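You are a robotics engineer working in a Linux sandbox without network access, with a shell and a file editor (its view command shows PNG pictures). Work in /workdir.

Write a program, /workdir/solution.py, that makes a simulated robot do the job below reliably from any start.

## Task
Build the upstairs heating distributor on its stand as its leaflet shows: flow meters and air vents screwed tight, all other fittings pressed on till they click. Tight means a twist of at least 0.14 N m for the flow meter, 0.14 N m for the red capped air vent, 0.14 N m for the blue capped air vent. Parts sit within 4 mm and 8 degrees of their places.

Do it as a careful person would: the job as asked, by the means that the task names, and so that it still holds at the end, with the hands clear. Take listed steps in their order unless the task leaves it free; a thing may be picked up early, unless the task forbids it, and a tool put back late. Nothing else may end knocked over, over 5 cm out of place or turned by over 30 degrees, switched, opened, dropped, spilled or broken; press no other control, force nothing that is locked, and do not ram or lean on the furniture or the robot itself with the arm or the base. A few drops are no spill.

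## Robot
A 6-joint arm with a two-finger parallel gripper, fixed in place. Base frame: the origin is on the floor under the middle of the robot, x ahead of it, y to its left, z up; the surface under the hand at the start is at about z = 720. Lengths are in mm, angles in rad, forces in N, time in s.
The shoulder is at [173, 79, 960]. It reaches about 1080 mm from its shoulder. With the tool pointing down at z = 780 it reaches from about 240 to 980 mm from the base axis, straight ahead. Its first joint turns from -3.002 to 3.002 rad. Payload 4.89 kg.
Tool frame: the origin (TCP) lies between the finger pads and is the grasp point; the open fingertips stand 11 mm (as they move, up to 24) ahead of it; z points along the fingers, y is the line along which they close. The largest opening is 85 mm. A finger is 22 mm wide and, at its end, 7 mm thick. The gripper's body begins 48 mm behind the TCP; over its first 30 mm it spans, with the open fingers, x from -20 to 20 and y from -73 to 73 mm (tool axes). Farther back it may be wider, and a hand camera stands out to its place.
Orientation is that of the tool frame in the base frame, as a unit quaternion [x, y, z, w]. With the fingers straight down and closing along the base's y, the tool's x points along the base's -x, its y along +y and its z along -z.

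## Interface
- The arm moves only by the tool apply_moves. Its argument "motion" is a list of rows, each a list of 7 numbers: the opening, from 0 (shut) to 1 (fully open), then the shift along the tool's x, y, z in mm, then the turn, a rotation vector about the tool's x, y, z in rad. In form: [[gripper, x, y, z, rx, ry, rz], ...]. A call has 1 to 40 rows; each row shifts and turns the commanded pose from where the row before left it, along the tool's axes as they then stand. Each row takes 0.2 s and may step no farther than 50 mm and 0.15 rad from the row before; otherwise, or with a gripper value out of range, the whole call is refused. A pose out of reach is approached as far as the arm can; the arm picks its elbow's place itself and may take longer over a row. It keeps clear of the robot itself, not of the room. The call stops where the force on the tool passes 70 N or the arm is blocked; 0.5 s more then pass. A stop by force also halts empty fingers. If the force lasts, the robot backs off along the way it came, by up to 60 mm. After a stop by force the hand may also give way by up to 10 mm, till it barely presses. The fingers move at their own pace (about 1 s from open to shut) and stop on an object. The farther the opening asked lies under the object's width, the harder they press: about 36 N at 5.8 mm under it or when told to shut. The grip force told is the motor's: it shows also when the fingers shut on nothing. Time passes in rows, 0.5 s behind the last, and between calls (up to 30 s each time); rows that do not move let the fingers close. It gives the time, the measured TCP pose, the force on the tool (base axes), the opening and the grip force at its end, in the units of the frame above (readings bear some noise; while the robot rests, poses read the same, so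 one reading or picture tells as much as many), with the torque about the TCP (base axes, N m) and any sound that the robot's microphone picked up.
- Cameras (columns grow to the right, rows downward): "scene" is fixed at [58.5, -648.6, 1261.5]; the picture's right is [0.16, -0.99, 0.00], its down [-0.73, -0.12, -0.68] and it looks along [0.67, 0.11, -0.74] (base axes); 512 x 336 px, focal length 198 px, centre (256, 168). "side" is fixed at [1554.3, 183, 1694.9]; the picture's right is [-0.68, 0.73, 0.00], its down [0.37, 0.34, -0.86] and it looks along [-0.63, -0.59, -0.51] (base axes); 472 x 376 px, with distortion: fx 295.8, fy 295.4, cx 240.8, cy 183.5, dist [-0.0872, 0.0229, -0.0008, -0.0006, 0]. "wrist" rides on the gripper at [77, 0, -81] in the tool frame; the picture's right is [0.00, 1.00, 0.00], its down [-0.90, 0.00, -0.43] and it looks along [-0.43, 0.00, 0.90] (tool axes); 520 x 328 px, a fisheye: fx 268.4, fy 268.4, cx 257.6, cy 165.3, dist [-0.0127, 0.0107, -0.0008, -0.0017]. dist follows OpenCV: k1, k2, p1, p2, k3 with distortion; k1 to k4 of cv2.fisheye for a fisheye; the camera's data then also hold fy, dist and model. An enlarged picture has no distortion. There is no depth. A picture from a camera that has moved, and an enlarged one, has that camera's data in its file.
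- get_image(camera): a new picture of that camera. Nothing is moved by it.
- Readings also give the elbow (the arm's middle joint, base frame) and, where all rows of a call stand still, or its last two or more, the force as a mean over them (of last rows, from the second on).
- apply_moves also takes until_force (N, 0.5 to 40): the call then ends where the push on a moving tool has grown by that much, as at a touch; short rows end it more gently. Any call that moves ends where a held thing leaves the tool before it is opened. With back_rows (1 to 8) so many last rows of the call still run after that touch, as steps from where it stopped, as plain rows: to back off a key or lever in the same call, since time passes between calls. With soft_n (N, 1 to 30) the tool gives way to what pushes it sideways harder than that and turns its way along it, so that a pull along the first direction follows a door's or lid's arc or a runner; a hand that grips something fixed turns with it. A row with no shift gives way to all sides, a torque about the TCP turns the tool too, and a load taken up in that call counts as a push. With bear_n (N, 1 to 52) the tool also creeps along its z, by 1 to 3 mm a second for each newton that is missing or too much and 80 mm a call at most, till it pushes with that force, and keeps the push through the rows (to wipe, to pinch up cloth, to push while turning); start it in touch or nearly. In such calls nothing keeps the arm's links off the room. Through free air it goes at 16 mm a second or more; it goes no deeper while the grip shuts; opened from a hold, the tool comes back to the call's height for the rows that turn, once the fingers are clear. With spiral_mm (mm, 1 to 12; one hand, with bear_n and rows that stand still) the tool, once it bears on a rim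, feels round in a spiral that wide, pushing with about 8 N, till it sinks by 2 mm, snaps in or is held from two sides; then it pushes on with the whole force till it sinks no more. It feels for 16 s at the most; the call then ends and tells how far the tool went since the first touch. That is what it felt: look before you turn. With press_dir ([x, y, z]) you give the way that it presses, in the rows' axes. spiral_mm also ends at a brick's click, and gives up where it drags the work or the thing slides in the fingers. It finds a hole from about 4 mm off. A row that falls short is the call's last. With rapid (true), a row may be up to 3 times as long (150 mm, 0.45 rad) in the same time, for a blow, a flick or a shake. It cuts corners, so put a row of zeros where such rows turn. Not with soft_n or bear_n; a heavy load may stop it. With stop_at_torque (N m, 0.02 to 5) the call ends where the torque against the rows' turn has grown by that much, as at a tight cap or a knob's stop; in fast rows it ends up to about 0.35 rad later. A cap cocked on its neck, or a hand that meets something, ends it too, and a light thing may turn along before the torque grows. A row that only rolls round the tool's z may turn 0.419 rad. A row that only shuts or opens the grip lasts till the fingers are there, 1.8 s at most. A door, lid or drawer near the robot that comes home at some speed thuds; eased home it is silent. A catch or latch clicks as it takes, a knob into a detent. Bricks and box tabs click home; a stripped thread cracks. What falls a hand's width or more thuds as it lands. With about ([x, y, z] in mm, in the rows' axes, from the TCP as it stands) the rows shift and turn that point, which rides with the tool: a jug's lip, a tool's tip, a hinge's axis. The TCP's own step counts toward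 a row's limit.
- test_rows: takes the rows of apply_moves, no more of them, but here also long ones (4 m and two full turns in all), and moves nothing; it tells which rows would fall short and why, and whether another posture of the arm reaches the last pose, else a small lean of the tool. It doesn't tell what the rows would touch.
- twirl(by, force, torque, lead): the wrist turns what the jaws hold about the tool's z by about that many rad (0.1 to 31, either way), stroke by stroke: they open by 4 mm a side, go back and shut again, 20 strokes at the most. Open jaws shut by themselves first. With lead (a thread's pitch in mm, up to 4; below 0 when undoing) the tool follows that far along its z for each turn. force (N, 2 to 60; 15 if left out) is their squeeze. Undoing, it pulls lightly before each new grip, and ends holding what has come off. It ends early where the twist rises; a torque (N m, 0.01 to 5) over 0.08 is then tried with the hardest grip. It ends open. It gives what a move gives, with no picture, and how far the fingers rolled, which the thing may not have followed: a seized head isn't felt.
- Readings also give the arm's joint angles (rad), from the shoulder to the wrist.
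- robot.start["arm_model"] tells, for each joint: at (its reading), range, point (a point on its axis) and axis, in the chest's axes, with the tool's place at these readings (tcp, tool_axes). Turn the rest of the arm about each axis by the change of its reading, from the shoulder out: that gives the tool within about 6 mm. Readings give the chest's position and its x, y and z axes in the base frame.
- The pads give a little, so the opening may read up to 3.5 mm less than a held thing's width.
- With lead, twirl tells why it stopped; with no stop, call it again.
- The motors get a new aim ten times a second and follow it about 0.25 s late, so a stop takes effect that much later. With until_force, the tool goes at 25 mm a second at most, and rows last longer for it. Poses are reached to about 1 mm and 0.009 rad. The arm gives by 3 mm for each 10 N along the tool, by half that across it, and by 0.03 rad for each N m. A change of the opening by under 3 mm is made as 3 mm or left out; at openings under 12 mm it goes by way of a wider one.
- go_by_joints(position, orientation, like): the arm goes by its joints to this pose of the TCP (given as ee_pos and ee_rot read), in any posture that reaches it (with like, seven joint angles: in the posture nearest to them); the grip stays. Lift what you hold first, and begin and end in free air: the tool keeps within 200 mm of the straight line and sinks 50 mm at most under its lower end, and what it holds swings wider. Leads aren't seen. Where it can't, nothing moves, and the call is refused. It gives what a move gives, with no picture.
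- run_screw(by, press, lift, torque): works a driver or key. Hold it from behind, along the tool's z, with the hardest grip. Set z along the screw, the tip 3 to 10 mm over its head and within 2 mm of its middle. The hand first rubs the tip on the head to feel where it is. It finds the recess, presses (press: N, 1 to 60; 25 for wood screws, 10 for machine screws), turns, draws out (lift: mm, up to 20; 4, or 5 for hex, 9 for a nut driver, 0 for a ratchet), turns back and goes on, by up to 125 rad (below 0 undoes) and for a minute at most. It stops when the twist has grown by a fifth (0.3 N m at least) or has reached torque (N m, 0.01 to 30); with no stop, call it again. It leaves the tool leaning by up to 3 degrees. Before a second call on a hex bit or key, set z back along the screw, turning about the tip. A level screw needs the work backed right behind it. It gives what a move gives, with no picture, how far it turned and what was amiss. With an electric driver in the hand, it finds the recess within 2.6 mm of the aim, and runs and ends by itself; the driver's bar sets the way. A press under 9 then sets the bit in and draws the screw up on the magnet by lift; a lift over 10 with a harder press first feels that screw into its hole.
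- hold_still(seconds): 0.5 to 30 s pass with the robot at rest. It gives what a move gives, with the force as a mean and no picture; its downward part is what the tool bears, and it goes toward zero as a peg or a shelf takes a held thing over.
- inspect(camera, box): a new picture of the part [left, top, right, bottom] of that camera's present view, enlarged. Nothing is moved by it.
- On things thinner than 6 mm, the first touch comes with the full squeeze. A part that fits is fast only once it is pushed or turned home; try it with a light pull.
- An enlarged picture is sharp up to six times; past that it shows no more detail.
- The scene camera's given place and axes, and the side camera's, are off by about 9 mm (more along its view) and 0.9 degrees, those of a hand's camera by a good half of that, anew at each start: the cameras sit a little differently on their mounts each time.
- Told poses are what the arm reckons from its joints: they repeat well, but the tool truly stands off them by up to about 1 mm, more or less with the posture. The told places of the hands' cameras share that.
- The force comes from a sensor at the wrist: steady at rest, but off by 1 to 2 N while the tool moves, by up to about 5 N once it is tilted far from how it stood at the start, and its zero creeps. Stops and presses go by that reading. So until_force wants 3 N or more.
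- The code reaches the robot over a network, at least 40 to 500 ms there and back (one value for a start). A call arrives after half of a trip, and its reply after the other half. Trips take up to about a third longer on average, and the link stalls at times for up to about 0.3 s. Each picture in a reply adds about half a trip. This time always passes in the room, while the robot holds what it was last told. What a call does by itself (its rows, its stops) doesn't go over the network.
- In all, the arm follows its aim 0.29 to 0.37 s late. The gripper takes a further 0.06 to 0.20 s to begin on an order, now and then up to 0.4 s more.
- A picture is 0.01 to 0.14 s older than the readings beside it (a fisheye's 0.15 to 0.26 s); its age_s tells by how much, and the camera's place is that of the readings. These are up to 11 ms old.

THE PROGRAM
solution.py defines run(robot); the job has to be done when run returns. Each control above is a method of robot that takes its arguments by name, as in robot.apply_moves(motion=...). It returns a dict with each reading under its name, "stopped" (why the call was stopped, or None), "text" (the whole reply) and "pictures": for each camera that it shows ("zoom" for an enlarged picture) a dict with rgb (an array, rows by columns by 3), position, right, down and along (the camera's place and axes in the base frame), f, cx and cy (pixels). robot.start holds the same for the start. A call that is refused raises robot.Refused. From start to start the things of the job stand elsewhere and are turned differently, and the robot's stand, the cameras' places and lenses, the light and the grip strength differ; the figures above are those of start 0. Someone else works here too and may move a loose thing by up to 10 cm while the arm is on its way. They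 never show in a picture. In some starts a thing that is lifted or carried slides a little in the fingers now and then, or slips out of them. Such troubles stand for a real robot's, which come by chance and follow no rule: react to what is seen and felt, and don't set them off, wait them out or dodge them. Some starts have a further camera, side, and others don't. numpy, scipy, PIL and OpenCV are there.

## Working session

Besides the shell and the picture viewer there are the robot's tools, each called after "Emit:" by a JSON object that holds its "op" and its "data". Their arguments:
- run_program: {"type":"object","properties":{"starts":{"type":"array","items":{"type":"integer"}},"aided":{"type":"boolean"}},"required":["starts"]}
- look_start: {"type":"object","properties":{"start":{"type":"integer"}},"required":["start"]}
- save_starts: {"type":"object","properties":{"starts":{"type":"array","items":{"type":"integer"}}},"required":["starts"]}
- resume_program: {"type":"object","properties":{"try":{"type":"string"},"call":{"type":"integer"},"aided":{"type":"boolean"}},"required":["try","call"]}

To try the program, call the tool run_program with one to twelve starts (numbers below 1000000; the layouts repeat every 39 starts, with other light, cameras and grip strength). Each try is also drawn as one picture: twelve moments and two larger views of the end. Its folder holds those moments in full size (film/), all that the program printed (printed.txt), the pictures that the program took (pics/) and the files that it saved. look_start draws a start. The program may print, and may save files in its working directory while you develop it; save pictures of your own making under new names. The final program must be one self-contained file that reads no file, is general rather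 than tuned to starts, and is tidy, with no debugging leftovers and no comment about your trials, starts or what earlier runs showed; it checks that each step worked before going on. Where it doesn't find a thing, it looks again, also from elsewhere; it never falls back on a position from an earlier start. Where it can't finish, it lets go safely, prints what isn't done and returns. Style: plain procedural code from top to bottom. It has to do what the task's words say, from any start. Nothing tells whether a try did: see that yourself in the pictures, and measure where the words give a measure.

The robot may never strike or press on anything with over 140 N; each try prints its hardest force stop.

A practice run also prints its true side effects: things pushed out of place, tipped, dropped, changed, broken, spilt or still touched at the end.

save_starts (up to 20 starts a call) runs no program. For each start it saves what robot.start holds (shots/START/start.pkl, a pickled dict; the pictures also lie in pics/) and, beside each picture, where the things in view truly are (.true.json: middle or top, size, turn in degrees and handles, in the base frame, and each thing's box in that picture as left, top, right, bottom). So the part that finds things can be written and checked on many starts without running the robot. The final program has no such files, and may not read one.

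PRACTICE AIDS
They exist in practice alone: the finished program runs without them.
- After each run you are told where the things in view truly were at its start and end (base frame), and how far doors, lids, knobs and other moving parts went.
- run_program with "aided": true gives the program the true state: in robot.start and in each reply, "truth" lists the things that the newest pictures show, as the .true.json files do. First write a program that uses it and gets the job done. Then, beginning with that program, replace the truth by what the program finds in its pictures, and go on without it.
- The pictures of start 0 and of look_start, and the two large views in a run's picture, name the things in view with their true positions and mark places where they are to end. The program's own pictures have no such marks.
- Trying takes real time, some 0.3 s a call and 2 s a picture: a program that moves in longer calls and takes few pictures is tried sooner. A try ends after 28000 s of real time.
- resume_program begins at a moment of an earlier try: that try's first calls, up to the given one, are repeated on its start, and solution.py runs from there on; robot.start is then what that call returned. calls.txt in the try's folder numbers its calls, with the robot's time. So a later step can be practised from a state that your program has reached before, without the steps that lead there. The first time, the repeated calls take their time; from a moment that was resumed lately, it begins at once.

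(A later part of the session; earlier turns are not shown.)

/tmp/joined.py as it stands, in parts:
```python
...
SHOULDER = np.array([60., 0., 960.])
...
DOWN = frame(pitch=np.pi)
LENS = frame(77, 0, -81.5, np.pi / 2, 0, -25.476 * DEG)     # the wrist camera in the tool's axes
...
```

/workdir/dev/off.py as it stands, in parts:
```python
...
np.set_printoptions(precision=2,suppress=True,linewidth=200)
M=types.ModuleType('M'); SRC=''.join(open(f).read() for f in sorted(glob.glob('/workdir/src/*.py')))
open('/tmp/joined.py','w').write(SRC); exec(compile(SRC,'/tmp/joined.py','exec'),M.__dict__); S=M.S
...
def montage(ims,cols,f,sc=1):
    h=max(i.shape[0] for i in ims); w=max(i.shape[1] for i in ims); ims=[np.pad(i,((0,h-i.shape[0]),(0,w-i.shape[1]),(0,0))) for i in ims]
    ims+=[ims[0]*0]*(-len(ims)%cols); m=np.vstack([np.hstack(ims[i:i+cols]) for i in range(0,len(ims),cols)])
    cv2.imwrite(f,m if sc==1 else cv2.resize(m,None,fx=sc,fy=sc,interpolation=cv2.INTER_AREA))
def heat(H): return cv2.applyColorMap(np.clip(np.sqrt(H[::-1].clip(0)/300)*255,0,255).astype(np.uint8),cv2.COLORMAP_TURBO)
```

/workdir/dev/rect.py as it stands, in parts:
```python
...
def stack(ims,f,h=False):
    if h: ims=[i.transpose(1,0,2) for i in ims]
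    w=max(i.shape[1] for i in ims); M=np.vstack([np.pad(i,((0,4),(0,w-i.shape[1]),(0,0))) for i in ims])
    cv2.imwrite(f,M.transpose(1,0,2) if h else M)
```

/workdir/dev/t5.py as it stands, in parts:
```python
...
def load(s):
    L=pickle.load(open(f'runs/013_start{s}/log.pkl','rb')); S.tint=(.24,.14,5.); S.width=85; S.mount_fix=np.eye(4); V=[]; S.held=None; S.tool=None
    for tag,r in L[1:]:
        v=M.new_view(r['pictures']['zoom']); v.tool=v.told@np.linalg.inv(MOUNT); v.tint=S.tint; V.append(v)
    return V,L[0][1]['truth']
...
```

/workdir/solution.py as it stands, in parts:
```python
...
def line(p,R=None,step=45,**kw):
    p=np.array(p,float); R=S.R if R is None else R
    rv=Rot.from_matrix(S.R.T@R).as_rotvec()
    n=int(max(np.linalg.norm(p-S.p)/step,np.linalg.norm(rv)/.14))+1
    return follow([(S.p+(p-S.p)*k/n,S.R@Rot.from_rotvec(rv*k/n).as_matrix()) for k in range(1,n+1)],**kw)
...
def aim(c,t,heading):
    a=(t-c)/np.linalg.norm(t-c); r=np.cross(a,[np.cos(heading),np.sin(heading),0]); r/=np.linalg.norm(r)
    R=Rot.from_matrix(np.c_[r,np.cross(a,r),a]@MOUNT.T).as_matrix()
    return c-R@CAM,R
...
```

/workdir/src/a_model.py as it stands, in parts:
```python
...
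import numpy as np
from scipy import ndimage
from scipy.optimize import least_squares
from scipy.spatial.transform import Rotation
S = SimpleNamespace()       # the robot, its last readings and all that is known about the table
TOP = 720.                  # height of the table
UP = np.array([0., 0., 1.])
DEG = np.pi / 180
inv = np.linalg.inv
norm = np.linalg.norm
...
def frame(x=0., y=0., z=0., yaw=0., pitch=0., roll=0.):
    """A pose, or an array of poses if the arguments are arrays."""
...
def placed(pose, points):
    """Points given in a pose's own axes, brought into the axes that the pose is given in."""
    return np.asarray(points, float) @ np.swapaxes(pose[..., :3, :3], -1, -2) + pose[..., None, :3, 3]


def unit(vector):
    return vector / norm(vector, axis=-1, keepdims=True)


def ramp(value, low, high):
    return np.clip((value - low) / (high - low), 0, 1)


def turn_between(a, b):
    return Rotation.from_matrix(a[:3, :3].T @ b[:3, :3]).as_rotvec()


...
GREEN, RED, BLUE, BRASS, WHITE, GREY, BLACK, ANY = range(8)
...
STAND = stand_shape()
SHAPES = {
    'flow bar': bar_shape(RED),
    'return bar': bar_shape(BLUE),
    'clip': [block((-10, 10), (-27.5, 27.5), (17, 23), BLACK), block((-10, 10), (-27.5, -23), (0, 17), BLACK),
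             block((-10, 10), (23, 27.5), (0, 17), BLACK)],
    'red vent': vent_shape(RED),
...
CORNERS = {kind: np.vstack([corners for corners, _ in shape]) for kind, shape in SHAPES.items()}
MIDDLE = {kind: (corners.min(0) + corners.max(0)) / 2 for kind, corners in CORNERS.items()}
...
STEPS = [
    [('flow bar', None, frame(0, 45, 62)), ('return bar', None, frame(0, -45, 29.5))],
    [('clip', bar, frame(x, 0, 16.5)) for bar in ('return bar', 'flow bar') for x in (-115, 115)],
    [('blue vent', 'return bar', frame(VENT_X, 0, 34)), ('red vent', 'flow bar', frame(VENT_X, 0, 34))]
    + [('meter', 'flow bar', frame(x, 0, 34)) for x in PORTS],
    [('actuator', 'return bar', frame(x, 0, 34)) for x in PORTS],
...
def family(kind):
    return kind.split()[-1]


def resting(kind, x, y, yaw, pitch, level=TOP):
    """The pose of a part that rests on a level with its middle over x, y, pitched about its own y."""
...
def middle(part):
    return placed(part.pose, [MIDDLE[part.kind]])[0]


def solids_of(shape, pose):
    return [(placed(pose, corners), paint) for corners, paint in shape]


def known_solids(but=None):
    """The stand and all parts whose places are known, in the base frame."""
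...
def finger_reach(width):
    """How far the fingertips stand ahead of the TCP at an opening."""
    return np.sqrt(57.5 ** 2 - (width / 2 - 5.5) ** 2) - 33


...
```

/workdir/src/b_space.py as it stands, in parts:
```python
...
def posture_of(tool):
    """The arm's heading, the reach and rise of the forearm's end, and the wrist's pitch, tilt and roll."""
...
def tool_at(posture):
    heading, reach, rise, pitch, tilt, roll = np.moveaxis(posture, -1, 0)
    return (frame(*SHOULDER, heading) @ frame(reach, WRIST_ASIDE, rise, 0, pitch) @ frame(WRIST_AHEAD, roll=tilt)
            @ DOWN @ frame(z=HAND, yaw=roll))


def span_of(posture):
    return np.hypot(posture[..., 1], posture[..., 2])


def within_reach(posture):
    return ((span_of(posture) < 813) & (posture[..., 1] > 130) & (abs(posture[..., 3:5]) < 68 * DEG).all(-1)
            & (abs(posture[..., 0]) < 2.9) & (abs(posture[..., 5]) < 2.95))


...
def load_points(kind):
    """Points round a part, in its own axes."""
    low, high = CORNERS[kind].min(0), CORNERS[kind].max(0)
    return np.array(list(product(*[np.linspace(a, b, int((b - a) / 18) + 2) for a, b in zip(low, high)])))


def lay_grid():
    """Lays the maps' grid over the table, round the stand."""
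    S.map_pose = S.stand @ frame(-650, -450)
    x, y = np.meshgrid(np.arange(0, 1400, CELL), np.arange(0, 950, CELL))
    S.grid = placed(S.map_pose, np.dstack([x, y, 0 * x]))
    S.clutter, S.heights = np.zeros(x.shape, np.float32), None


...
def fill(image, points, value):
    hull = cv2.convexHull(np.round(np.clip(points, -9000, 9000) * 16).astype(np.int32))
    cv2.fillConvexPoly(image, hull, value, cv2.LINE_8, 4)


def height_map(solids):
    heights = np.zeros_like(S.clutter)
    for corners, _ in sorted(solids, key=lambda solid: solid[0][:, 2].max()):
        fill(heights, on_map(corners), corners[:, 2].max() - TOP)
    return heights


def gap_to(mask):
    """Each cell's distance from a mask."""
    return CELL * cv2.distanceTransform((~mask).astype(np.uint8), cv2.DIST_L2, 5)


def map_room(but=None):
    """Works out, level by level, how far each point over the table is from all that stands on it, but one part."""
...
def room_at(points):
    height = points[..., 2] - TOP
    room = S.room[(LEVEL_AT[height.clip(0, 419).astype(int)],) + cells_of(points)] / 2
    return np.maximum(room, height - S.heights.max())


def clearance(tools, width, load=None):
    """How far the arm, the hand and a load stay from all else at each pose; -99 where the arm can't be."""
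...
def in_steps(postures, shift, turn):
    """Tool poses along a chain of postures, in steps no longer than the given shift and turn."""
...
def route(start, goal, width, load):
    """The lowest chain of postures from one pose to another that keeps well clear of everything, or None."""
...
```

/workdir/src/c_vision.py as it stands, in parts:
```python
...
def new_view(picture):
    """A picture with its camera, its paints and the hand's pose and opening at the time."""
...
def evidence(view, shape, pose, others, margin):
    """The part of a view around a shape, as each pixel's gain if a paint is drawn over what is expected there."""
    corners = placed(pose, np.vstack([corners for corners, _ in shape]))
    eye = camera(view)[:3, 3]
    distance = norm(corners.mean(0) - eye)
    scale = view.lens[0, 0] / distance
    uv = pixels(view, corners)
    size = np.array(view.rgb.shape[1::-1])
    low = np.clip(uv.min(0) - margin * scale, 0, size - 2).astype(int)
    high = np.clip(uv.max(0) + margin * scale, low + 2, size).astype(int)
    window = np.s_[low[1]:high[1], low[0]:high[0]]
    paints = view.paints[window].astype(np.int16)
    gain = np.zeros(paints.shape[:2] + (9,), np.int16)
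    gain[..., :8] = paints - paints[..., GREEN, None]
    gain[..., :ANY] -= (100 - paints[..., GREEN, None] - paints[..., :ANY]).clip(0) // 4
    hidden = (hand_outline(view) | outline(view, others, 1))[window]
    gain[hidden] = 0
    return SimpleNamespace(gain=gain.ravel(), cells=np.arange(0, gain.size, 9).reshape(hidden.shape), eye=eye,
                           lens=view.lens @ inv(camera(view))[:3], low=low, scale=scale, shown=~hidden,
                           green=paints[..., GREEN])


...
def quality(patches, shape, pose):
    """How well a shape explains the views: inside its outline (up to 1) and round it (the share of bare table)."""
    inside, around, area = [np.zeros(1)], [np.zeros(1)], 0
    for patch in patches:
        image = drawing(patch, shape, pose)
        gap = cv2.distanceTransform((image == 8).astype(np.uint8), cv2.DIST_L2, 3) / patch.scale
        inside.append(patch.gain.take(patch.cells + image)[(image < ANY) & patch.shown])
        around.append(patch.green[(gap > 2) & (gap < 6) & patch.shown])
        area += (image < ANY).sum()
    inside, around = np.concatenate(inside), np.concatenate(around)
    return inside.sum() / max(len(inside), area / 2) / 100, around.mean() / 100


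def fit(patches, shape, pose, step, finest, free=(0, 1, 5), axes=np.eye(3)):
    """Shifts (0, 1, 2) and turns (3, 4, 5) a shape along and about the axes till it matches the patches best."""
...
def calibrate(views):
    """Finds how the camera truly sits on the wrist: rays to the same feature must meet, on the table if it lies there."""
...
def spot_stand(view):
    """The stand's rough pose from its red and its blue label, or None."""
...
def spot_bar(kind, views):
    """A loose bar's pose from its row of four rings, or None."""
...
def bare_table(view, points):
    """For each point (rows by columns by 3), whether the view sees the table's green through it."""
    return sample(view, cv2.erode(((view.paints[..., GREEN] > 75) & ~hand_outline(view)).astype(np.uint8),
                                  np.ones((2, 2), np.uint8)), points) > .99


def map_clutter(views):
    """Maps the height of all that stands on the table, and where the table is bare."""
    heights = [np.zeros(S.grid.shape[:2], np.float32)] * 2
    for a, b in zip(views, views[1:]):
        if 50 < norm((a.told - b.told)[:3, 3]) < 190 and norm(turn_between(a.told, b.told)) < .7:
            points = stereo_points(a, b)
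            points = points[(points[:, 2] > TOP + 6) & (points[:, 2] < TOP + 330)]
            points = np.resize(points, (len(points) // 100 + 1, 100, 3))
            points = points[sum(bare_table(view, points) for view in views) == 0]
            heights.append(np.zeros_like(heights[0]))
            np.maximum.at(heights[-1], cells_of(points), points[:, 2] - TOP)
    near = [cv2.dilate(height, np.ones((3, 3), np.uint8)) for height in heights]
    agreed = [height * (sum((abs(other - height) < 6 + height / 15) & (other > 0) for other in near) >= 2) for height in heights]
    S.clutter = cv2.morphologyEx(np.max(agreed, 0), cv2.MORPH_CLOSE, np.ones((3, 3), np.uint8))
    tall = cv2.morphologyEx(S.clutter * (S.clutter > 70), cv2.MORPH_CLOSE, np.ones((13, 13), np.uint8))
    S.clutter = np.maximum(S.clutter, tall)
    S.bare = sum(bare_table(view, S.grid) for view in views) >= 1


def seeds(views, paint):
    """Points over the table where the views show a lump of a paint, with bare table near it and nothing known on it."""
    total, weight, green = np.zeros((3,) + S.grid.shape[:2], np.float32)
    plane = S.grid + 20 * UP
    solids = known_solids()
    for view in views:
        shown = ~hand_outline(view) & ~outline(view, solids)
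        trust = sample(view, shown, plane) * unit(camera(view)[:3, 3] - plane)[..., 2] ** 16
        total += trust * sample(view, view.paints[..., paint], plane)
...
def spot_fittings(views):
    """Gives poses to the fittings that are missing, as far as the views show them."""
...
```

```bash
cd /workdir; cat > src/d_motion.py <<'EOF'


# -------------------------------------------------------------------------------------------------------- motion

def note(reply, aim=None):
    """Keeps a reply's readings, and the pose that the next rows start from. Raises if the load is gone."""
    S.reply, S.width = reply, reply['width']
    S.tool = frame(*reply['ee_pos'])
    S.tool[:3, :3] = Rotation.from_quat(reply['ee_rot']).as_matrix()
    S.aim = S.tool.copy()
    if aim is not None and not reply['stopped']:
        S.aim[:3, :3] = S.tool[:3, :3] @ Rotation.from_rotvec(turn_between(S.tool, aim).clip(-.007, .007)).as_matrix()
        S.aim[:3, 3] += (aim - S.tool)[:3, 3].clip(-.7, .7)
    if S.held and S.width < S.opening + 2.5:
        raise RuntimeError(f'the {S.held.kind} left the fingers')


def follow(poses, **options):
    """Moves the tool through the poses and tells whether something stopped it."""
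    for first in range(0, len(poses), 40):
        batch = poses[first:first + 40]
        steps = inv(np.concatenate([[S.aim], batch[:-1]])) @ batch
        rows = np.c_[np.full(len(batch), S.opening / 85), steps[:, :3, 3], Rotation.from_matrix(steps[:, :3, :3]).as_rotvec()]
        note(S.robot.apply_moves(motion=rows.tolist(), **options), None if 'bear_n' in options else batch[-1])
        if S.reply['stopped']:
            return True
    return False


def move_freely(poses):
    if follow(poses) or norm((S.tool - poses[-1])[:3, 3]) > 6:
        raise RuntimeError(f"the arm fell short ({S.reply['stopped']})")


def grip(opening):
    S.opening = min(opening, 85)
    follow(S.aim[None])


def sweep(goal):
    """Goes directly to a pose high over the table."""
    move_freely(in_steps(posture_of(np.array([S.aim, goal])), 47, .14))


def travel(goal):
    """Goes to a pose on a way that is clear of all that is mapped."""
    map_room()
    load = placed(S.hold, load_points(S.held.kind)) if S.held else None
    chain = route(S.aim, goal, max(S.width, S.opening), load)
    if chain is None:
        raise RuntimeError('there is no clear way for the arm')
    move_freely(in_steps(chain, 47, .14))


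def way_up(tools):
    """The steepest direction along the faces of the pads."""
    closing = tools[..., :3, 1]
    return unit(UP - closing * closing[..., 2:])


def backed_off(tools, distance):
    poses = tools + np.zeros(np.shape(distance) + (1, 1))
    poses[..., :3, 3] += np.asarray(distance)[..., None] * way_up(tools)
    return poses


def back_off(distance):
    """Rises along the faces of the pads, gently at first, as far as the arm reaches."""
    poses = backed_off(S.aim, np.r_[3, 9, np.arange(20, distance - 5, 20), distance])
    reached = np.logical_and.accumulate(span_of(posture_of(poses)) < 815)
    if reached[0]:
        move_freely(poses[reached])


def lower(goal, force, careful, beyond=0.):
    """Lowers the tool to a pose and beyond, the last part slowly, till the force grows. Tells how far above it ends."""
    above = (S.aim - goal)[:3, 3] @ way_up(goal)
    heights = np.r_[np.arange(above - 2, careful, -10), np.arange(min(careful, above - 1.5), -beyond, -1.5), -beyond]
    follow(backed_off(goal, heights), until_force=force)
    return (S.tool - goal)[:3, 3] @ way_up(goal)


def aiming(eye, target, heading):
    """The tool pose that puts the camera at an eye, looking at a target, with the picture's top toward a heading."""
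    along, heading = np.broadcast_arrays(unit(target - eye), np.stack([np.cos(heading), np.sin(heading), 0 * heading], -1))
    right = unit(np.cross(along, heading))
    pose = frame(np.zeros(along.shape[:-1]))
    pose[..., :3, :] = np.stack([right, np.cross(along, right), along, eye + 0 * along], -1)
    return pose @ inv(LENS)


def picture(half):
    """An enlarged picture of the middle of the wrist camera's view, once the arm has settled."""
    time.sleep(.5)
    box = [258 - half, max(165 - half, 0), 258 + half, min(165 + half, 328)]
    return new_view(S.robot.inspect(camera='wrist', box=box)['pictures']['zoom'])


def view_from(eye, target, heading, half):
    """A view from high over the table; the eye comes in toward the robot as far as the arm needs."""
    inward = unit((SHOULDER - eye) * (1, 1, 0))
    eyes = eye + np.arange(0, 700, 10)[:, None, None] * inward
    tools = aiming(eyes, target, heading + np.array([0, .2, -.2])).reshape(-1, 4, 4)
    postures = posture_of(tools)
    sweep(tools[np.argmax(within_reach(postures) & (span_of(postures) < 797))])
    return picture(half)


def look_at(point, distance, half, like=None, slant=25):
    """A close view of a point, at about the given slant and with the tool turned about like another pose."""
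    S.opening = 85
    map_room()
    slants, sides, headings = np.meshgrid(np.array([0, 13, 25, 38, 50]) * DEG, *[np.arange(16) * np.pi / 8] * 2)
    ways = frame(yaw=sides.ravel(), pitch=slants.ravel())[:, :3, 2]
    tools = aiming(point + distance * ways, point, headings.ravel())
    like = S.aim if like is None else like
    sight = point + np.linspace(45, distance, 30)[:, None, None] * ways
    cost = (abs(slants.ravel() / DEG - slant) / 15 + Rotation.from_matrix((inv(like) @ tools)[:, :3, :3]).magnitude()
            + .3 * abs(posture_of(tools)[:, 5] - posture_of(like)[5]) + 4 * (1 - ramp(room_at(sight).min(0), 0, 25)))
    gaps = clearance(tools, 85)
    cost += 4 * (1 - ramp(gaps, 8, 30)) + 99 * (gaps < 8) + ramp(span_of(posture_of(tools)), 770, 813)
    if cost.min() > 99:
        raise RuntimeError('the camera gets no close view')
    travel(tools[cost.argmin()])
    return picture(half)
EOF
cat > src/e_plan.py <<'EOF'


# ------------------------------------------------------------------------------------------------------ planning

# Where the pads can take each family: the pinch's pose (it closes along its y), its width, the spins about the
# part's axis that it allows, how far the fingertips may go past it, and what it costs. Parts go on by a free one.
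ALL_ROUND, BOTH_WAYS = np.arange(24) * 15 * DEG, np.array([0, np.pi])
PINCHES = {
    'bar': [(frame(-35, 0, 16), 32, BOTH_WAYS, (8,), 0)],
    'clip': [(frame(z=14), 55, BOTH_WAYS, (2, 6, 10), 0), (frame(z=18, yaw=np.pi / 2), 20, BOTH_WAYS, (3, 7), 3)],
    'vent': [(frame(z=25), 30, ALL_ROUND, (2, 6, 12), 0), (frame(z=25, roll=np.pi / 2), 50, BOTH_WAYS, (2, 7), 3)],
    'meter': [(frame(z=21), 26, ALL_ROUND, (2,), 0), (frame(z=29, roll=np.pi / 2), 58, BOTH_WAYS, (2, 7), 3)],
    'actuator': [(frame(z=29), 40, ALL_ROUND, (2, 7, 12), 0), (frame(z=25.75, roll=np.pi / 2), 51.5, BOTH_WAYS, (4, 10), 3)],
    'handle': [(frame(z=15), 54, BOTH_WAYS, (-2, 2, 7), 0), (frame(z=9, yaw=np.pi / 2), 19, BOTH_WAYS, (1, 5), 0),
               (frame(z=8, roll=np.pi / 2), 16, BOTH_WAYS, (2, 6), 3)],
    'dial': [(frame(z=21), 37.5, ALL_ROUND, (2, 8), 0), (frame(z=14, roll=np.pi / 2), 28, BOTH_WAYS, (2, 8), 3)],
}
SCREWED = ('vent', 'meter')
STANDOFF = 60


def access_cost(tools, width, spare):
    """What it costs to come down to each pose with the fingers open by some spare, and to leave again."""
    gaps = clearance(tools, width)
    for height in (0, 15, 35, STANDOFF):
        alive = gaps > 1.5
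        if alive.any():
            gaps[alive] = np.minimum(gaps[alive], clearance(backed_off(tools[alive], height), width + spare))
    lean = np.arccos(-tools[:, 2, 2].clip(-1, 1)) / (45 * DEG)
    stretch = ramp(span_of(posture_of(tools)), 760, 813)
    return np.where(gaps > 1.5, 6 * (1 - ramp(gaps, 0, 12)) ** 2 + lean ** 2 + 2 * stretch ** 2, np.inf)


def grasps_of(part):
    """The ways to take a part where it is, the cheapest first."""
    grasps = []
    for pinch, width, spins, depths, extra in PINCHES[family(part.kind)]:
        spin, swing, depth = (a.ravel() for a in np.meshgrid(spins, np.arange(-24, 24) * 7.5 * DEG, depths))
        poses = frame(yaw=spin) @ pinch if family(part.kind) != 'bar' else pinch @ frame(yaw=spin)
        poses = poses @ frame(pitch=swing) @ DOWN @ frame(z=depth - finger_reach(width))
        tools = part.pose @ poses
        tilt = abs(tools[:, 2, 1])
        sane = np.flatnonzero((tools[:, 2, 2] < -np.cos(65 * DEG)) & (tilt < .55))
        if len(sane):
            costs = np.array([access_cost(tools[sane], width, 16), access_cost(tools[sane], width, 9) + 1.5])
            grasps += [SimpleNamespace(pose=poses[i], width=width, spare=spare, free=not extra, swing=abs(swing[i]),
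                                       cost=cost + extra + .25 * (max(depths) - depth[i]) + 25 * tilt[i] ** 2)
                       for i, cost, spare in zip(sane, costs.min(0), np.take((16, 9), costs.argmin(0))) if cost < np.inf]
    return sorted(grasps, key=lambda grasp: grasp.cost)


def free_spots(part, seat):
    """Places of bare table with room round them, near a part and its seat, and what each costs."""
    points, gap = S.grid[::4, ::4], gap_to(~S.bare | (S.heights > 0))[::4, ::4]
    reach = norm((points - SHOULDER)[..., :2], axis=-1)
    cost = (norm(points - middle(part), axis=-1) / 250 + norm(points - seat[:3, 3], axis=-1) / 400
            + 8 * (1 - ramp(gap, 20, 80)) ** 2 + ((reach - 780).clip(0) / 60) ** 2 + ((450 - reach).clip(0) / 60) ** 2)
    cost[gap < 32] = np.inf
    spots = []
    while len(spots) < 16 and cost.min() < np.inf:
        spot = points.reshape(-1, 3)[cost.argmin()]
        spots.append((*spot[:2], cost.min()))
        cost[norm(points - spot, axis=-1) < 55] = np.inf
    return np.reshape(spots, (-1, 3))


def cheapest(part, grasps, goals, goal_costs, final):
    """The cheapest move of a part to one of the goals by one of the grasps, or None."""
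    best = None
    for grasp in grasps:
        if best and grasp.cost + np.min(goal_costs) >= best.cost:
            break
        tools = goals @ grasp.pose
        if tools[:, 2, 2].min() < -np.cos(65 * DEG):
            rolls = abs(posture_of(tools)[:, 5] - posture_of(part.pose @ grasp.pose)[5])
            costs = grasp.cost + goal_costs + access_cost(tools, grasp.width, 9) + .15 * rolls
            if costs.min() < (best.cost if best else np.inf):
                best = SimpleNamespace(part=part, grasp=grasp, goal=goals[costs.argmin()], cost=costs.min(), final=final)
    return best


def plan(part, seat):
    """A part's next move: onto its seat if it stands upright, else to a free spot, nearer to upright if possible."""
    map_room(part)
    kind, grasps = family(part.kind), grasps_of(part)
    if part.pose[2, 2] > .9:
        spins = {'bar': [0], 'dial': [0], 'clip': BOTH_WAYS, 'handle': BOTH_WAYS}.get(kind, ALL_ROUND)
        most = 1 if kind in SCREWED else 46 if kind == 'bar' else 16
        fitting = [grasp for grasp in grasps if grasp.free and grasp.swing < most * DEG]
        move = cheapest(part, fitting, seat @ frame(yaw=spins), 0, True)
        if move or kind == 'bar':
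            return move
    spots = free_spots(part, seat)
    if not len(spots):
        return None
    x, y, cost = np.repeat(spots, 12, 0).T
    yaw = np.tile(ALL_ROUND[::2], len(spots))
    pitches = [0] if part.pose[2, 2] > -.7 else [np.pi / 2, -np.pi / 2]
    goals = np.concatenate([resting(part.kind, x, y, yaw, pitch) for pitch in pitches])
    move = cheapest(part, grasps, goals, np.tile(cost, len(pitches)), False)
    if not move:
        level = placed(part.pose, CORNERS[part.kind])[:, 2].min()
        goals = frame(x, y, TOP, yaw) @ frame(*-middle(part)[:2], -level) @ part.pose
        move = cheapest(part, grasps, goals, cost + 20, False)
    return move
EOF
cat > src/f_find.py <<'EOF'


# ------------------------------------------------------------------------------------------------ finding things

def rise():
    """Lifts the hand high over the table."""
    posture = posture_of(S.aim)
    posture[2] += max(0, TOP + 480 - S.aim[2, 3])
    posture[1] = min(posture[1], np.sqrt(800 ** 2 - posture[2] ** 2))
    sweep(tool_at(posture))


def find_stand():
    """Looks down at the table from one side after another till the stand shows."""
    facing = np.arctan2(*(S.aim[:3, 3] - SHOULDER)[1::-1])
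    for reach, side in product((600, 850), (0, .5, -.5, 1, -1)):
        below = frame(*SHOULDER[:2], TOP, facing + side)
        S.stand = spot_stand(view_from(*placed(below, [(560, 0, 600), (reach, 0, 0)]), facing + side + np.pi, 225))
        if S.stand is not None:
            return
    raise RuntimeError('the stand is nowhere to be seen')


def scan():
    """Two rows of overlapping views of the whole table, and some of the stand."""
    stations = [((x, -110, 500), (x, -110, 0), -90, 170) for x in range(-420, 481, 150)]
    stations += [((x, 170, 520), (x, 170, 0), 90, 190) for x in range(480, -421, -150)]
    stations += [((x, y, 440), (-20, -70, 20), heading, 135)
                 for x, y, heading in ((-150, -70, 90), (0, 60, 45), (150, -70, 0), (0, -200, 45), (-60, -40, 180))]
    yaw = np.arctan2(S.stand[1, 0], S.stand[0, 0])
    rise()
    return [view_from(*placed(S.stand, [eye, target]), yaw + heading * DEG, half) for eye, target, heading, half in stations]


def spot_missing(views):
    """Gives poses to the missing parts that the views show, and takes their outlines off the map of clutter."""
    missing = [part for part in S.parts if part.pose is None]
    for part in missing:
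        if family(part.kind) == 'bar':
            part.pose = spot_bar(part.kind, views)
    spot_fittings(views)
    for part in missing:
        if part.pose is not None:
            near = gap_to(height_map(solids_of(SHAPES[part.kind], part.pose)) > 0) < 12
            S.clutter[near & (S.clutter < 75)] = 14 if family(part.kind) == 'bar' else 0
            S.bare |= near & S.table & (S.clutter == 0)


def survey():
    rise()
    find_stand()
    views = scan()
    if calibrate(views) > 1.5:
        raise RuntimeError('the views do not agree with each other')
    S.stand = fit([evidence(view, STAND, S.stand, [], 25) for view in views[-5:]], STAND, S.stand, 2, .1)[0]
    lay_grid()
    map_clutter(views)
    spot_missing(views)


def search(near=None):
    """Looks for the missing parts, first round a point, then all over the table."""
    if near is not None:
        ground = np.r_[near[:2], TOP]
        spot_missing([look_at(ground, 380, 165, slant=0), look_at(ground, 330, 165, S.aim @ frame(yaw=np.pi / 2))])
    if any(part.pose is None for part in S.parts):
        spot_missing(scan())


def recheck(part, like):
    """Looks closely at a loose part and corrects its pose. Tells whether it is still there."""
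    shape, others = SHAPES[part.kind], known_solids(part)
    if family(part.kind) == 'bar':
        views = [look_at(placed(part.pose, [(-35, 0, 30)])[0], 300, 165, like)]
    else:
        views = [look_at(middle(part), 200, 100, like)]
    patches = [evidence(view, shape, part.pose, others, 25) for view in views]
    pose = fit(patches, shape, part.pose, 2, .1)[0]
    if min(quality(patches, shape, pose)) < .3:
        was, part.pose = middle(part), None
        search(was)
        return False
    part.pose = pose
    return True


def measure_bar(bar):
    """Measures where the studs of a bar on the stand are."""
    shape = SHAPES[bar.kind]
    views = [look_at(point, 230, 150, S.stand @ frame(yaw=yaw) @ DOWN)
             for point, yaw in zip(placed(bar.pose, [(-100, 0, 34), (50, 0, 34)]), (np.pi / 2, -np.pi / 2))]
    clips = [solid for part in S.parts if part.kind == 'clip' and part.fitted for solid in solids_of(SHAPES['clip'], part.pose)]
    patches = [evidence(view, shape, bar.pose, clips, 12) for view in views]
    bar.pose = fit(patches, shape, bar.pose, 1, .05, (0, 1, 5), bar.pose[:3, :3])[0]
    return quality(patches, shape, bar.pose)[0]
EOF
cat > src/g_work.py <<'EOF'


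# ------------------------------------------------------------------------------------------------------ handling

def take(move):
    """Comes down over a part, shuts the fingers on it and lifts it."""
    part, grasp = move.part, move.grasp
    goal = part.pose @ grasp.pose
    S.opening = grasp.width + grasp.spare
    travel(backed_off(goal, STANDOFF))
    if lower(goal, 7, 3) > 2.5:
        raise RuntimeError(f'a finger met something beside the {part.kind}')
    grip(grasp.width - 8)
    if not grasp.width - 4.5 < S.width < grasp.width + 2.5:
        raise RuntimeError(f'the fingers did not shut on the {part.kind} as they should')
    missed = (inv(S.tool) @ goal)[:3, 3]
    S.held, S.hold = part, frame(missed[0], 0, missed[2]) @ inv(grasp.pose)
    back_off(STANDOFF)


def let_go():
    """Opens the fingers and leaves the load where it is."""
    if S.held:
        S.held.pose, S.held = S.tool @ S.hold, None
    grip(S.width + 10)


def bring(goal):
    """Carries the load over a pose and tells where the tool has to go to put it there."""
    travel(backed_off(goal @ inv(S.hold), 45))
    picture(100)
    return goal @ inv(S.hold)


def set_down(move):
    """Puts the load down on a free spot."""
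    if lower(bring(move.goal), 4, 8, 5) > 6:
        raise RuntimeError(f'something is in the way under the {move.part.kind}')
    let_go()
    move.part.pose = move.goal
    back_off(STANDOFF)


def lay_in(move):
    """Lowers a bar into its cradles."""
    if abs(lower(bring(move.goal), 8, 8, 8)) > 4:
        raise RuntimeError(f'the {move.part.kind} did not go down into its cradles')


def clicked():
    return any(line.startswith('heard') and ('snap' in line or 'click' in line) for line in S.reply['text'].splitlines())


def feel_in(force):
    """Lets the load feel round on its stud till it sinks, then pushes it on."""
    follow(np.array([S.aim] * 3), bear_n=force, spiral_mm=5, press_dir=(-UP @ S.aim[:3, :3]).tolist())


def press_on(move):
    """Presses the load onto its seat till it clicks."""
    goal = bring(move.goal)
    lower(goal, 28, 18, 12)
    if not clicked():
        back_off(10)
        lower(goal, 4, 18, 2)
        feel_in(32)
    if not clicked():
        raise RuntimeError(f'the {move.part.kind} did not click')


def screw_on(move):
    """Sets the load on its thread and turns it till it is tight."""
    goal = bring(move.goal)
    if lower(goal, 4, 18) > 9.5:
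        feel_in(10)
    if (S.tool - goal)[2, 3] > 9.5:
        raise RuntimeError(f'the {move.part.kind} did not find its thread')
    S.held = None
    for _ in range(3):
        note(S.robot.twirl(by=31, force=15, torque=.2, lead=2))
        if S.reply['stopped']:
            break


def carry_out(move):
    kind = family(move.part.kind)
    take(move)
    if not move.final:
        set_down(move)
        return
    if kind == 'bar':
        lay_in(move)
    elif kind in SCREWED:
        screw_on(move)
    else:
        press_on(move)
    let_go()
    move.part.pose, move.part.fitted = move.goal, True
    back_off(STANDOFF)


def recover(part):
    """After a setback: puts down what is held, gets the hand clear and finds the part again."""
    if S.held and S.width < S.opening + 2.5:
        S.held = None
    if S.held:
        raise SystemExit('held')
    grip(S.width + 10)
    back_off(STANDOFF)
    if part:
        part.pose = None
        search(S.tool[:3, 3])


def fill_seat(kind, seat):
    """Brings a part of a kind onto a seat, in as many moves as it takes. Tells whether it got there."""
    part = None
    for _ in range(8):
        try:
            loose = [other for other in S.parts if other.kind == kind and not other.fitted and other.pose is not None]
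            if not loose:
                search()
                continue
            moves = [plan(other, seat) for other in loose]
            if not any(moves):
                return False
            move = min(filter(None, moves), key=lambda move: move.cost + 20 * (not move.final))
            part = move.part
            move = recheck(part, part.pose @ move.grasp.pose) and plan(part, seat)
            if move:
                carry_out(move)
            if part.fitted:
                return True
        except RuntimeError as setback:
            print(f'Setback: {setback}.')
            recover(part)
    return False


def assemble():
    for step in STEPS:
        for entry in step:
            if any(entry is done for done in S.filled):
                continue
            kind, carrier, seat = entry
            base = next((part.pose for part in S.parts if part.kind == carrier), S.stand)
            if not fill_seat(kind, base @ seat):
                raise RuntimeError(f'a {kind} could not be put on')
            S.filled.append(entry)
            if len(S.filled) in (2, 6):
                for bar in S.parts[:2]:
                    measure_bar(bar)


def run(robot):
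    S.robot, S.held, S.opening, S.filled = robot, None, 85, []
    S.tint, S.mount_fix = (.24, .14, 5.), np.eye(4)
    S.parts = [SimpleNamespace(kind=kind, pose=None, fitted=False) for step in STEPS for kind, _, _ in step]
    note(robot.start)
    try:
        survey()
        assemble()
    except RuntimeError as trouble:
        print(f'Not done: {trouble}.')
EOF
python - <<'EOF'
p='/workdir/src/c_vision.py'; s=open(p).read()
s=s.replace('''    S.clutter = np.maximum(S.clutter, tall)
    S.bare = sum(bare_table(view, S.grid) for view in views) >= 1
''','''    S.bare = sum(bare_table(view, S.grid) for view in views) >= 1
    S.bare = cv2.morphologyEx(S.bare.astype(np.uint8), cv2.MORPH_CLOSE, np.ones((3, 3), np.uint8)) > 0
    patches = cv2.connectedComponents(cv2.erode(S.bare.astype(np.uint8), np.ones((5, 5), np.uint8)))[1]
    table = np.zeros(S.bare.shape, np.uint8)
    fill(table, np.argwhere((patches > 0) & (np.bincount(patches.ravel())[patches] > 1500))[:, ::-1], 1)
    S.table = table > 0
    S.bare &= S.table
    S.clutter = np.max([S.clutter, tall, np.float32(25) * (S.table & ~S.bare)], 0)
    S.clutter[(gap_to(height_map(solids_of(STAND, S.stand)) > 0) < 10) & (S.clutter < 110)] = 0
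    S.clutter[norm((S.grid - SHOULDER)[..., :2], axis=-1) < 215] = 0
''')
s=s.replace('''                           green=paints[..., GREEN])''','''                           alike=paints[..., sorted({paint for _, paint in shape} - {ANY, GREY})].max(-1))''')
s=s.replace('''inside its outline (up to 1) and round it (the share of bare table)."""''','''inside its outline and round it, where its paints must end; up to 1 each."""''')
s=s.replace('''around.append(patch.green[(gap > 2) & (gap < 6) & patch.shown])''','''around.append(100 - patch.alike[(gap > 2) & (gap < 6) & patch.shown])''')
open(p,'w').write(s)
p='/workdir/src/a_model.py'; s=open(p).read()
s=s.replace("for x in (-115, 115)],","for x in (-114, 114)],")
s=s.replace("from scipy import ndimage\n","")
open(p,'w').write(s)
EOF
cat > dev/harness.py <<'EOF'


# ===== dev harness
import pickle, base64, zlib, os, sys, traceback
np.set_printoptions(precision=1, suppress=True, linewidth=200)
LOG = []; TRACE = open('trace.txt', 'w')
def tr(*a): print(*a, file=TRACE, flush=True)
PLAIN = ('t','ee_pos','ee_rot','ft_force','torque','width','finger_force','joint angles','elbow','chest position','chest axes','mean force',"joints allow a turn about the tool's z of")
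class Spy:
    def __init__(s, robot): s.r, s.start, s.Refused, s.n = robot, robot.start, robot.Refused, OPT.get('call', 0)
    def __getattr__(s, name):
        def call(**kw):
            r = getattr(s.r, name)(**kw); s.n += 1
            who = [f.name for f in traceback.extract_stack()[:-1] if f.name not in ('follow','move_freely','call','run','_run','assemble','fill_seat','carry_out','wrapped') and f.filename.endswith('solution.py')]
            who = '/'.join(who[-3:])
            if 'truth' in r: S.truth = r['truth']
            if name == 'inspect':
                p = r['pictures']['zoom']
                state = dict(tool=S.tool, width=S.width, held=S.held and S.held.kind, hold=getattr(S, 'hold', None), fix=S.mount_fix, tint=S.tint, stand=getattr(S, 'stand', None), parts=[(q.kind, q.pose, q.fitted) for q in S.parts])
                LOG.append((s.n, who, {k: v for k, v in p.items() if k != 'rgb'}, cv2.imencode('.png', np.ascontiguousarray(p['rgb'], np.uint8))[1], r.get('truth'), state))
                tr(s.n, who, 'picture', truth_of(S.held.kind, S.tool @ S.hold, True) if S.held else '')
            else:
                extra = [l[:260] for l in r['text'].split('\n') if l.split(':')[0] not in PLAIN and 'changed by as much' not in l and l]
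                tr(s.n, who, len(kw.get('motion', [])), {k: v for k, v in kw.items() if k not in ('motion', 'press_dir')} or '', 't', r['t'], r['ee_pos'], 'F', r['ft_force'], 'w', r['width'], *extra)
            return r
        return call
NAMES = {'clip':'saddle clip','meter':'flow meter','red vent':'red capped air vent','blue vent':'blue capped air vent','actuator':'valve actuator','red dial':'red dial thermometer','blue dial':'blue dial thermometer'}
def truth_of(kind, pose, tool=False):
    c = placed(pose, [MIDDLE[kind]])[0]
    tt = [x for x in getattr(S, 'truth', []) if x['name'] == NAMES.get(kind, kind) or ('handle' in kind and 'handle' in x['name'] and kind.split()[0] in x['name'])]
    if not tt: return f'{kind}: no truth'
    x = min(tt, key=lambda x: norm(c - x['centre'])); e = x['centre'] - c
    ax = pose[:3, 2] if abs(pose[2, 2]) < .7 else pose[:3, 0]
    return f"{kind}: truth-belief {e @ S.tool[:3, :3] if tool else e} yaw {x['yaw']} vs {np.degrees(np.arctan2(ax[1], ax[0])):.0f} tilt {x['tilt']} vs {np.degrees(np.arccos(pose[2, 2].clip(-1, 1))):.0f}"
def wrap(name, after=None, before=None):
    f = globals()[name]
    def wrapped(*a, **k):
        if before: before(*a)
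        r = f(*a, **k)
        if after: after(r, *a)
        return r
    globals()[name] = wrapped
def state():
    d = {k: v for k, v in vars(S).items() if k not in ('robot', 'room', 'heights', 'grid', 'reply', 'truth', 'filled', 'views')}
    d['filled'] = len(S.filled); d['clutter'] = S.clutter.round().astype(np.uint16)
    return zlib.compress(pickle.dumps(d))
def checkpoint(*a): open(f'state_{S.robot.n:04d}.bin', 'wb').write(state()); tr('=== checkpoint', S.robot.n, a[0] if a else '', 'cpu', round(time.process_time()), 'wall', round(time.time() - T0))
wrap('fill_seat', before=checkpoint)
wrap('recheck', after=lambda r, part, *a: tr('   recheck', r, truth_of(part.kind, part.pose) if part.pose is not None else None))
wrap('measure_bar', after=lambda r, bar: tr('   bar', r, (inv(S.stand) @ bar.pose)[:3, 3], truth_of(bar.kind, bar.pose)))
wrap('lower', after=lambda r, *a: tr('   above', round(r, 1)))
wrap('carry_out', before=lambda m: tr('--- move', m.part.kind, 'final' if m.final else 'to spot', 'cost', round(m.cost, 1), 'w', m.grasp.width, m.grasp.spare, 'swing', round(m.grasp.swing / DEG), 'from', placed(inv(S.stand), [middle(m.part)])[0], 'to', (inv(S.stand) @ m.goal)[:3, 3]))
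_print = print
def print(*a, **k):
    _print(*a, **k)
    if 'file' not in k: tr('!!!', *a)
_run = run; T0 = time.time()
def run(robot):
    spy = Spy(robot)
    try:
        if 'state' in OPT:
            d = pickle.loads(zlib.decompress(base64.b64decode(OPT['state']))); vars(S).update(d); S.robot = spy
            keep, stand = S.clutter.astype(np.float32), S.stand; S.stand = S.map_pose @ frame(650, 450); lay_grid(); S.clutter, S.stand = keep, stand
            S.filled = [e for st in STEPS for e in st][:d['filled']]; note(robot.start, S.aim)
            exec(OPT.get('code', 'assemble()'), globals())
        else:
            exec(OPT.get('pre', ''), globals())
            _run(spy)
    except (Exception, SystemExit):
        print(traceback.format_exc()[-900:])
    finally:
        pickle.dump(LOG, open('log.pkl', 'wb'))
        print('filled', len(S.filled), 't', S.reply['t'], 'cpu', round(time.process_time()), 'wall', round(time.time() - T0))
EOF
cat > dev/build.py <<'EOF'
# build.py [final] [state=FILE] [pre=CODE] [code=CODE]
import sys,glob,base64,re
src=''.join(open(f).read() for f in sorted(glob.glob('/workdir/src/*.py')))
if 'final' not in sys.argv:
    opt=dict(a.split('=',1) for a in sys.argv[1:])
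    if 'state' in opt:
        opt['call']=int(re.search(r'state_(\d+)',opt['state']).group(1)); opt['state']=base64.b64encode(open(opt['state'],'rb').read()).decode()
    src+='\nOPT = '+repr(opt)+'\n'+open('/workdir/dev/harness.py').read()
compile(src,'solution.py','exec'); open('/workdir/solution.py','w').write(src); print(len(src.splitlines()),'lines')
EOF
cat > dev/t6.py <<'EOF'
# offline planning test on the survey logs of run 013
import sys; sys.path.insert(0,'dev')
from off import *
def load(s):
    L=pickle.load(open(f'runs/013_start{s}/log.pkl','rb')); S.tint=(.24,.14,5.); S.width=85; S.mount_fix=np.eye(4); V=[]; S.held=None; S.tool=None
    for tag,r in L[1:]:
        v=M.new_view(r['pictures']['zoom']); v.tool=v.told@np.linalg.inv(M.LENS); V.append(v)
    return V
class Fake:
    t=0
    def apply_moves(s,motion,**kw):
        T=S.aim.copy()
        for r in motion:
            assert np.linalg.norm(r[1:4])<50 and np.linalg.norm(r[4:])<.15,r
            D=np.eye(4); D[:3,3]=r[1:4]; D[:3,:3]=Rot.from_rotvec(r[4:]).as_matrix(); T=T@D
        s.t+=.2*len(motion)+.7
        return dict(ee_pos=T[:3,3],ee_rot=Rot.from_matrix(T[:3,:3]).as_quat(),width=S.opening+(8 if S.held else 0),stopped=None,text='')
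maps=[]
def dry():
    S.robot=Fake(); S.opening=85; M.picture=lambda half: None
    for step in M.STEPS:
        for kind,carrier,seat in step:
            seat=next((p.pose for p in S.parts if p.kind==carrier),S.stand)@seat; txt=kind
            for k in range(4):
                t=time.time(); moves=[M.plan(p,seat) for p in S.parts if p.kind==kind and not p.fitted and p.pose is not None]
                if not any(moves):
                    p=[p for p in S.parts if p.kind==kind and not p.fitted][0]
                    txt+=' NO PLAN '+str(None if p.pose is None else (M.placed(np.linalg.inv(S.stand),[M.middle(p)])[0].round(),np.linalg.norm((M.middle(p)-M.SHOULDER)[:2]).round())); p.pose=seat; p.fitted=True; break
                m=min(filter(None,moves),key=lambda m:m.cost+20*(not m.final)); p=m.part; g=m.grasp
                txt+=f" | {m.cost:.1f} w{g.width} s{g.spare} sw{g.swing/M.DEG:.0f} ({time.time()-t:.1f}s)"
                try:
                    M.look_at(M.middle(p),300 if 'bar' in kind else 200,100,p.pose@g.pose); S.opening=g.width+g.spare
                    M.travel(M.backed_off(p.pose@g.pose,M.STANDOFF)); S.held,S.hold=p,np.linalg.inv(g.pose); S.width=g.width; S.opening=g.width-8
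                    M.travel(M.backed_off(m.goal@g.pose,45))
                except RuntimeError as e: txt+=' !!'+str(e)
                S.held=None; p.pose=m.goal; p.fitted=m.final; S.aim=S.tool=M.backed_off(m.goal@g.pose,M.STANDOFF)
                if m.final: break
            print('  ',txt)
    print('travel time',S.robot.t)
if __name__=='__main__':
  for s in map(int,sys.argv[1:]):
    V=load(s); S.stand=M.spot_stand(V[0]); V=V[1:]; M.calibrate(V)
    S.stand=M.fit([M.evidence(v,M.STAND,S.stand,[],25) for v in V[-5:]],M.STAND,S.stand,2,.1)[0]
    S.parts=[types.SimpleNamespace(kind=k,pose=None,fitted=False) for st in M.STEPS for k,_,_ in st]
    M.lay_grid(); M.map_clutter(V); M.spot_missing(V); t=time.time(); M.map_room(); print(s,'room',time.time()-t)
    maps.append(np.hstack([heat(S.clutter),heat(S.heights),heat(S.bare*100.+S.table*30)]))
    S.aim=S.tool=V[-1].tool; dry()
  montage(maps,1,'view/a.png')
EOF
time python dev/t6.py 13 15
```

```text
13 room 0.2198483943939209
   flow bar | 4.2 w32 s16 sw0 (0.3s)
   return bar NO PLAN (array([ -34., -212.,   31.]), np.float64(877.0))
   clip | 2.1 w55 s16 sw0 (1.1s)
   clip | 8.9 w55 s9 sw15 (0.8s)
   clip | 8.1 w20 s16 sw15 (0.5s) | 2.0 w55 s16 sw0 (0.6s)
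   clip NO PLAN (array([-209.,    7.,   12.]), np.float64(640.0))
   blue vent | 5.9 w30 s16 sw52 (0.4s) | 0.0 w30 s16 sw0 (0.2s)
   red vent | 5.5 w30 s16 sw60 (0.4s) | 0.0 w30 s16 sw0 (0.2s)
   meter | 4.4 w26 s16 sw60 (1.1s) | 1.1 w26 s16 sw0 (1.3s)
   meter | 3.8 w26 s16 sw38 (0.9s) | 0.0 w26 s16 sw0 (0.7s)
   meter | 20.8 w26 s16 sw90 (0.6s) | 20.8 w26 s16 sw90 (0.6s) | 20.7 w26 s16 sw90 (0.6s) | 20.7 w26 s16 sw90 (0.6s)
   meter | 20.6 w26 s16 sw90 (0.6s) | 20.6 w26 s16 sw90 (0.6s) | 20.6 w26 s16 sw90 (0.6s) | 20.6 w26 s16 sw90 (0.6s)
   actuator | 25.0 w40 s16 sw98 (1.2s) | 3.8 w40 s16 sw52 (1.3s) | 0.0 w40 s16 sw0 (1.2s)
   actuator | 25.3 w40 s16 sw98 (0.9s) | 3.7 w40 s16 sw52 (0.9s) | 0.0 w40 s16 sw0 (0.9s)
   actuator | 26.0 w51.5 s16 sw60 (0.6s) | 7.1 w40 s16 sw60 (0.6s) | 0.0 w40 s16 sw0 (0.6s)
   actuator NO PLAN (array([ 396., -203.,   20.]), np.float64(1043.0))
   blue handle | 5.9 w54 s16 sw142 (0.3s) | 22.1 w54 s16 sw90 (0.1s) | 22.1 w54 s16 sw90 (0.0s) | 22.1 w54 s16 sw90 (0.0s)
   red handle | 21.0 w19 s16 sw180 (0.3s) | 5.4 w54 s16 sw142 (0.1s) | 21.8 w54 s16 sw90 (0.1s) | 21.8 w54 s16 sw90 (0.1s)
   blue dial | 0.0 w37.5 s16 sw0 (0.4s)
   red dial | 0.0 w37.5 s16 sw0 (0.4s)
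travel time 292.1999999999999
15 room 0.19648504257202148
   flow bar | 4.2 w32 s16 sw0 (0.2s)
   return bar | 0.3 w32 s16 sw7 (0.2s)
   clip | 2.1 w55 s16 sw0 (0.7s)
   clip | 5.3 w55 s9 sw7 (0.5s)
   clip | 8.3 w55 s16 sw0 (0.6s)
   clip | 8.4 w55 s16 sw0 (0.3s)
   blue vent | 5.4 w30 s16 sw60 (0.4s) | 0.0 w30 s16 sw0 (0.2s)
   red vent | 12.4 w30 s9 sw60 (0.4s) | 0.0 w30 s16 sw0 (0.2s)
   meter | 21.2 w26 s16 sw90 (1.1s) | 21.0 w26 s16 sw90 (1.2s) | 21.0 w26 s16 sw90 (1.2s) | 21.0 w26 s16 sw90 (1.3s)
   meter | 20.9 w26 s16 sw90 (1.2s) | 20.9 w26 s16 sw90 (1.2s) | 20.9 w26 s16 sw90 (1.1s) | 20.9 w26 s16 sw90 (1.2s)
   meter | 20.8 w26 s16 sw90 (1.1s) | 20.8 w26 s16 sw90 (1.2s) | 20.8 w26 s16 sw90 (1.1s) | 20.8 w26 s16 sw90 (1.2s)
   meter | 20.7 w26 s16 sw90 (1.1s) | 20.7 w26 s16 sw90 (1.3s) | 20.7 w26 s16 sw90 (1.3s) | 20.7 w26 s16 sw90 (1.2s)
   actuator | 4.2 w40 s16 sw60 (1.4s) | 0.0 w40 s16 sw0 (1.3s)
   actuator | 3.9 w40 s16 sw45 (1.0s) | 0.0 w40 s16 sw0 (1.2s)
   actuator | 20.9 w40 s16 sw90 (0.7s) | 20.8 w40 s16 sw90 (0.5s) | 20.8 w40 s16 sw90 (0.4s) | 20.8 w40 s16 sw90 (0.4s)
   actuator | 20.6 w40 s16 sw90 (0.4s) | 20.6 w40 s16 sw90 (0.4s) | 20.6 w40 s16 sw90 (0.4s) | 20.6 w40 s16 sw90 (0.4s)
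   blue handle NO PLAN (array([-209.,   28.,   10.]), np.float64(578.0))
   red handle | 0.2 w54 s16 sw0 (0.3s)
   blue dial | 6.1 w37.5 s16 sw0 (0.2s)
   red dial | 0.0 w37.5 s16 sw0 (0.3s)
travel time 212.30000000000038/tmp/joined.py:283: RuntimeWarning: overflow encountered in multiply
  return CELL * cv2.distanceTransform((~mask).astype(np.uint8), cv2.DIST_L2, 5)

real	2m24.813s
user	2m29.361s
sys	0m1.106s
```

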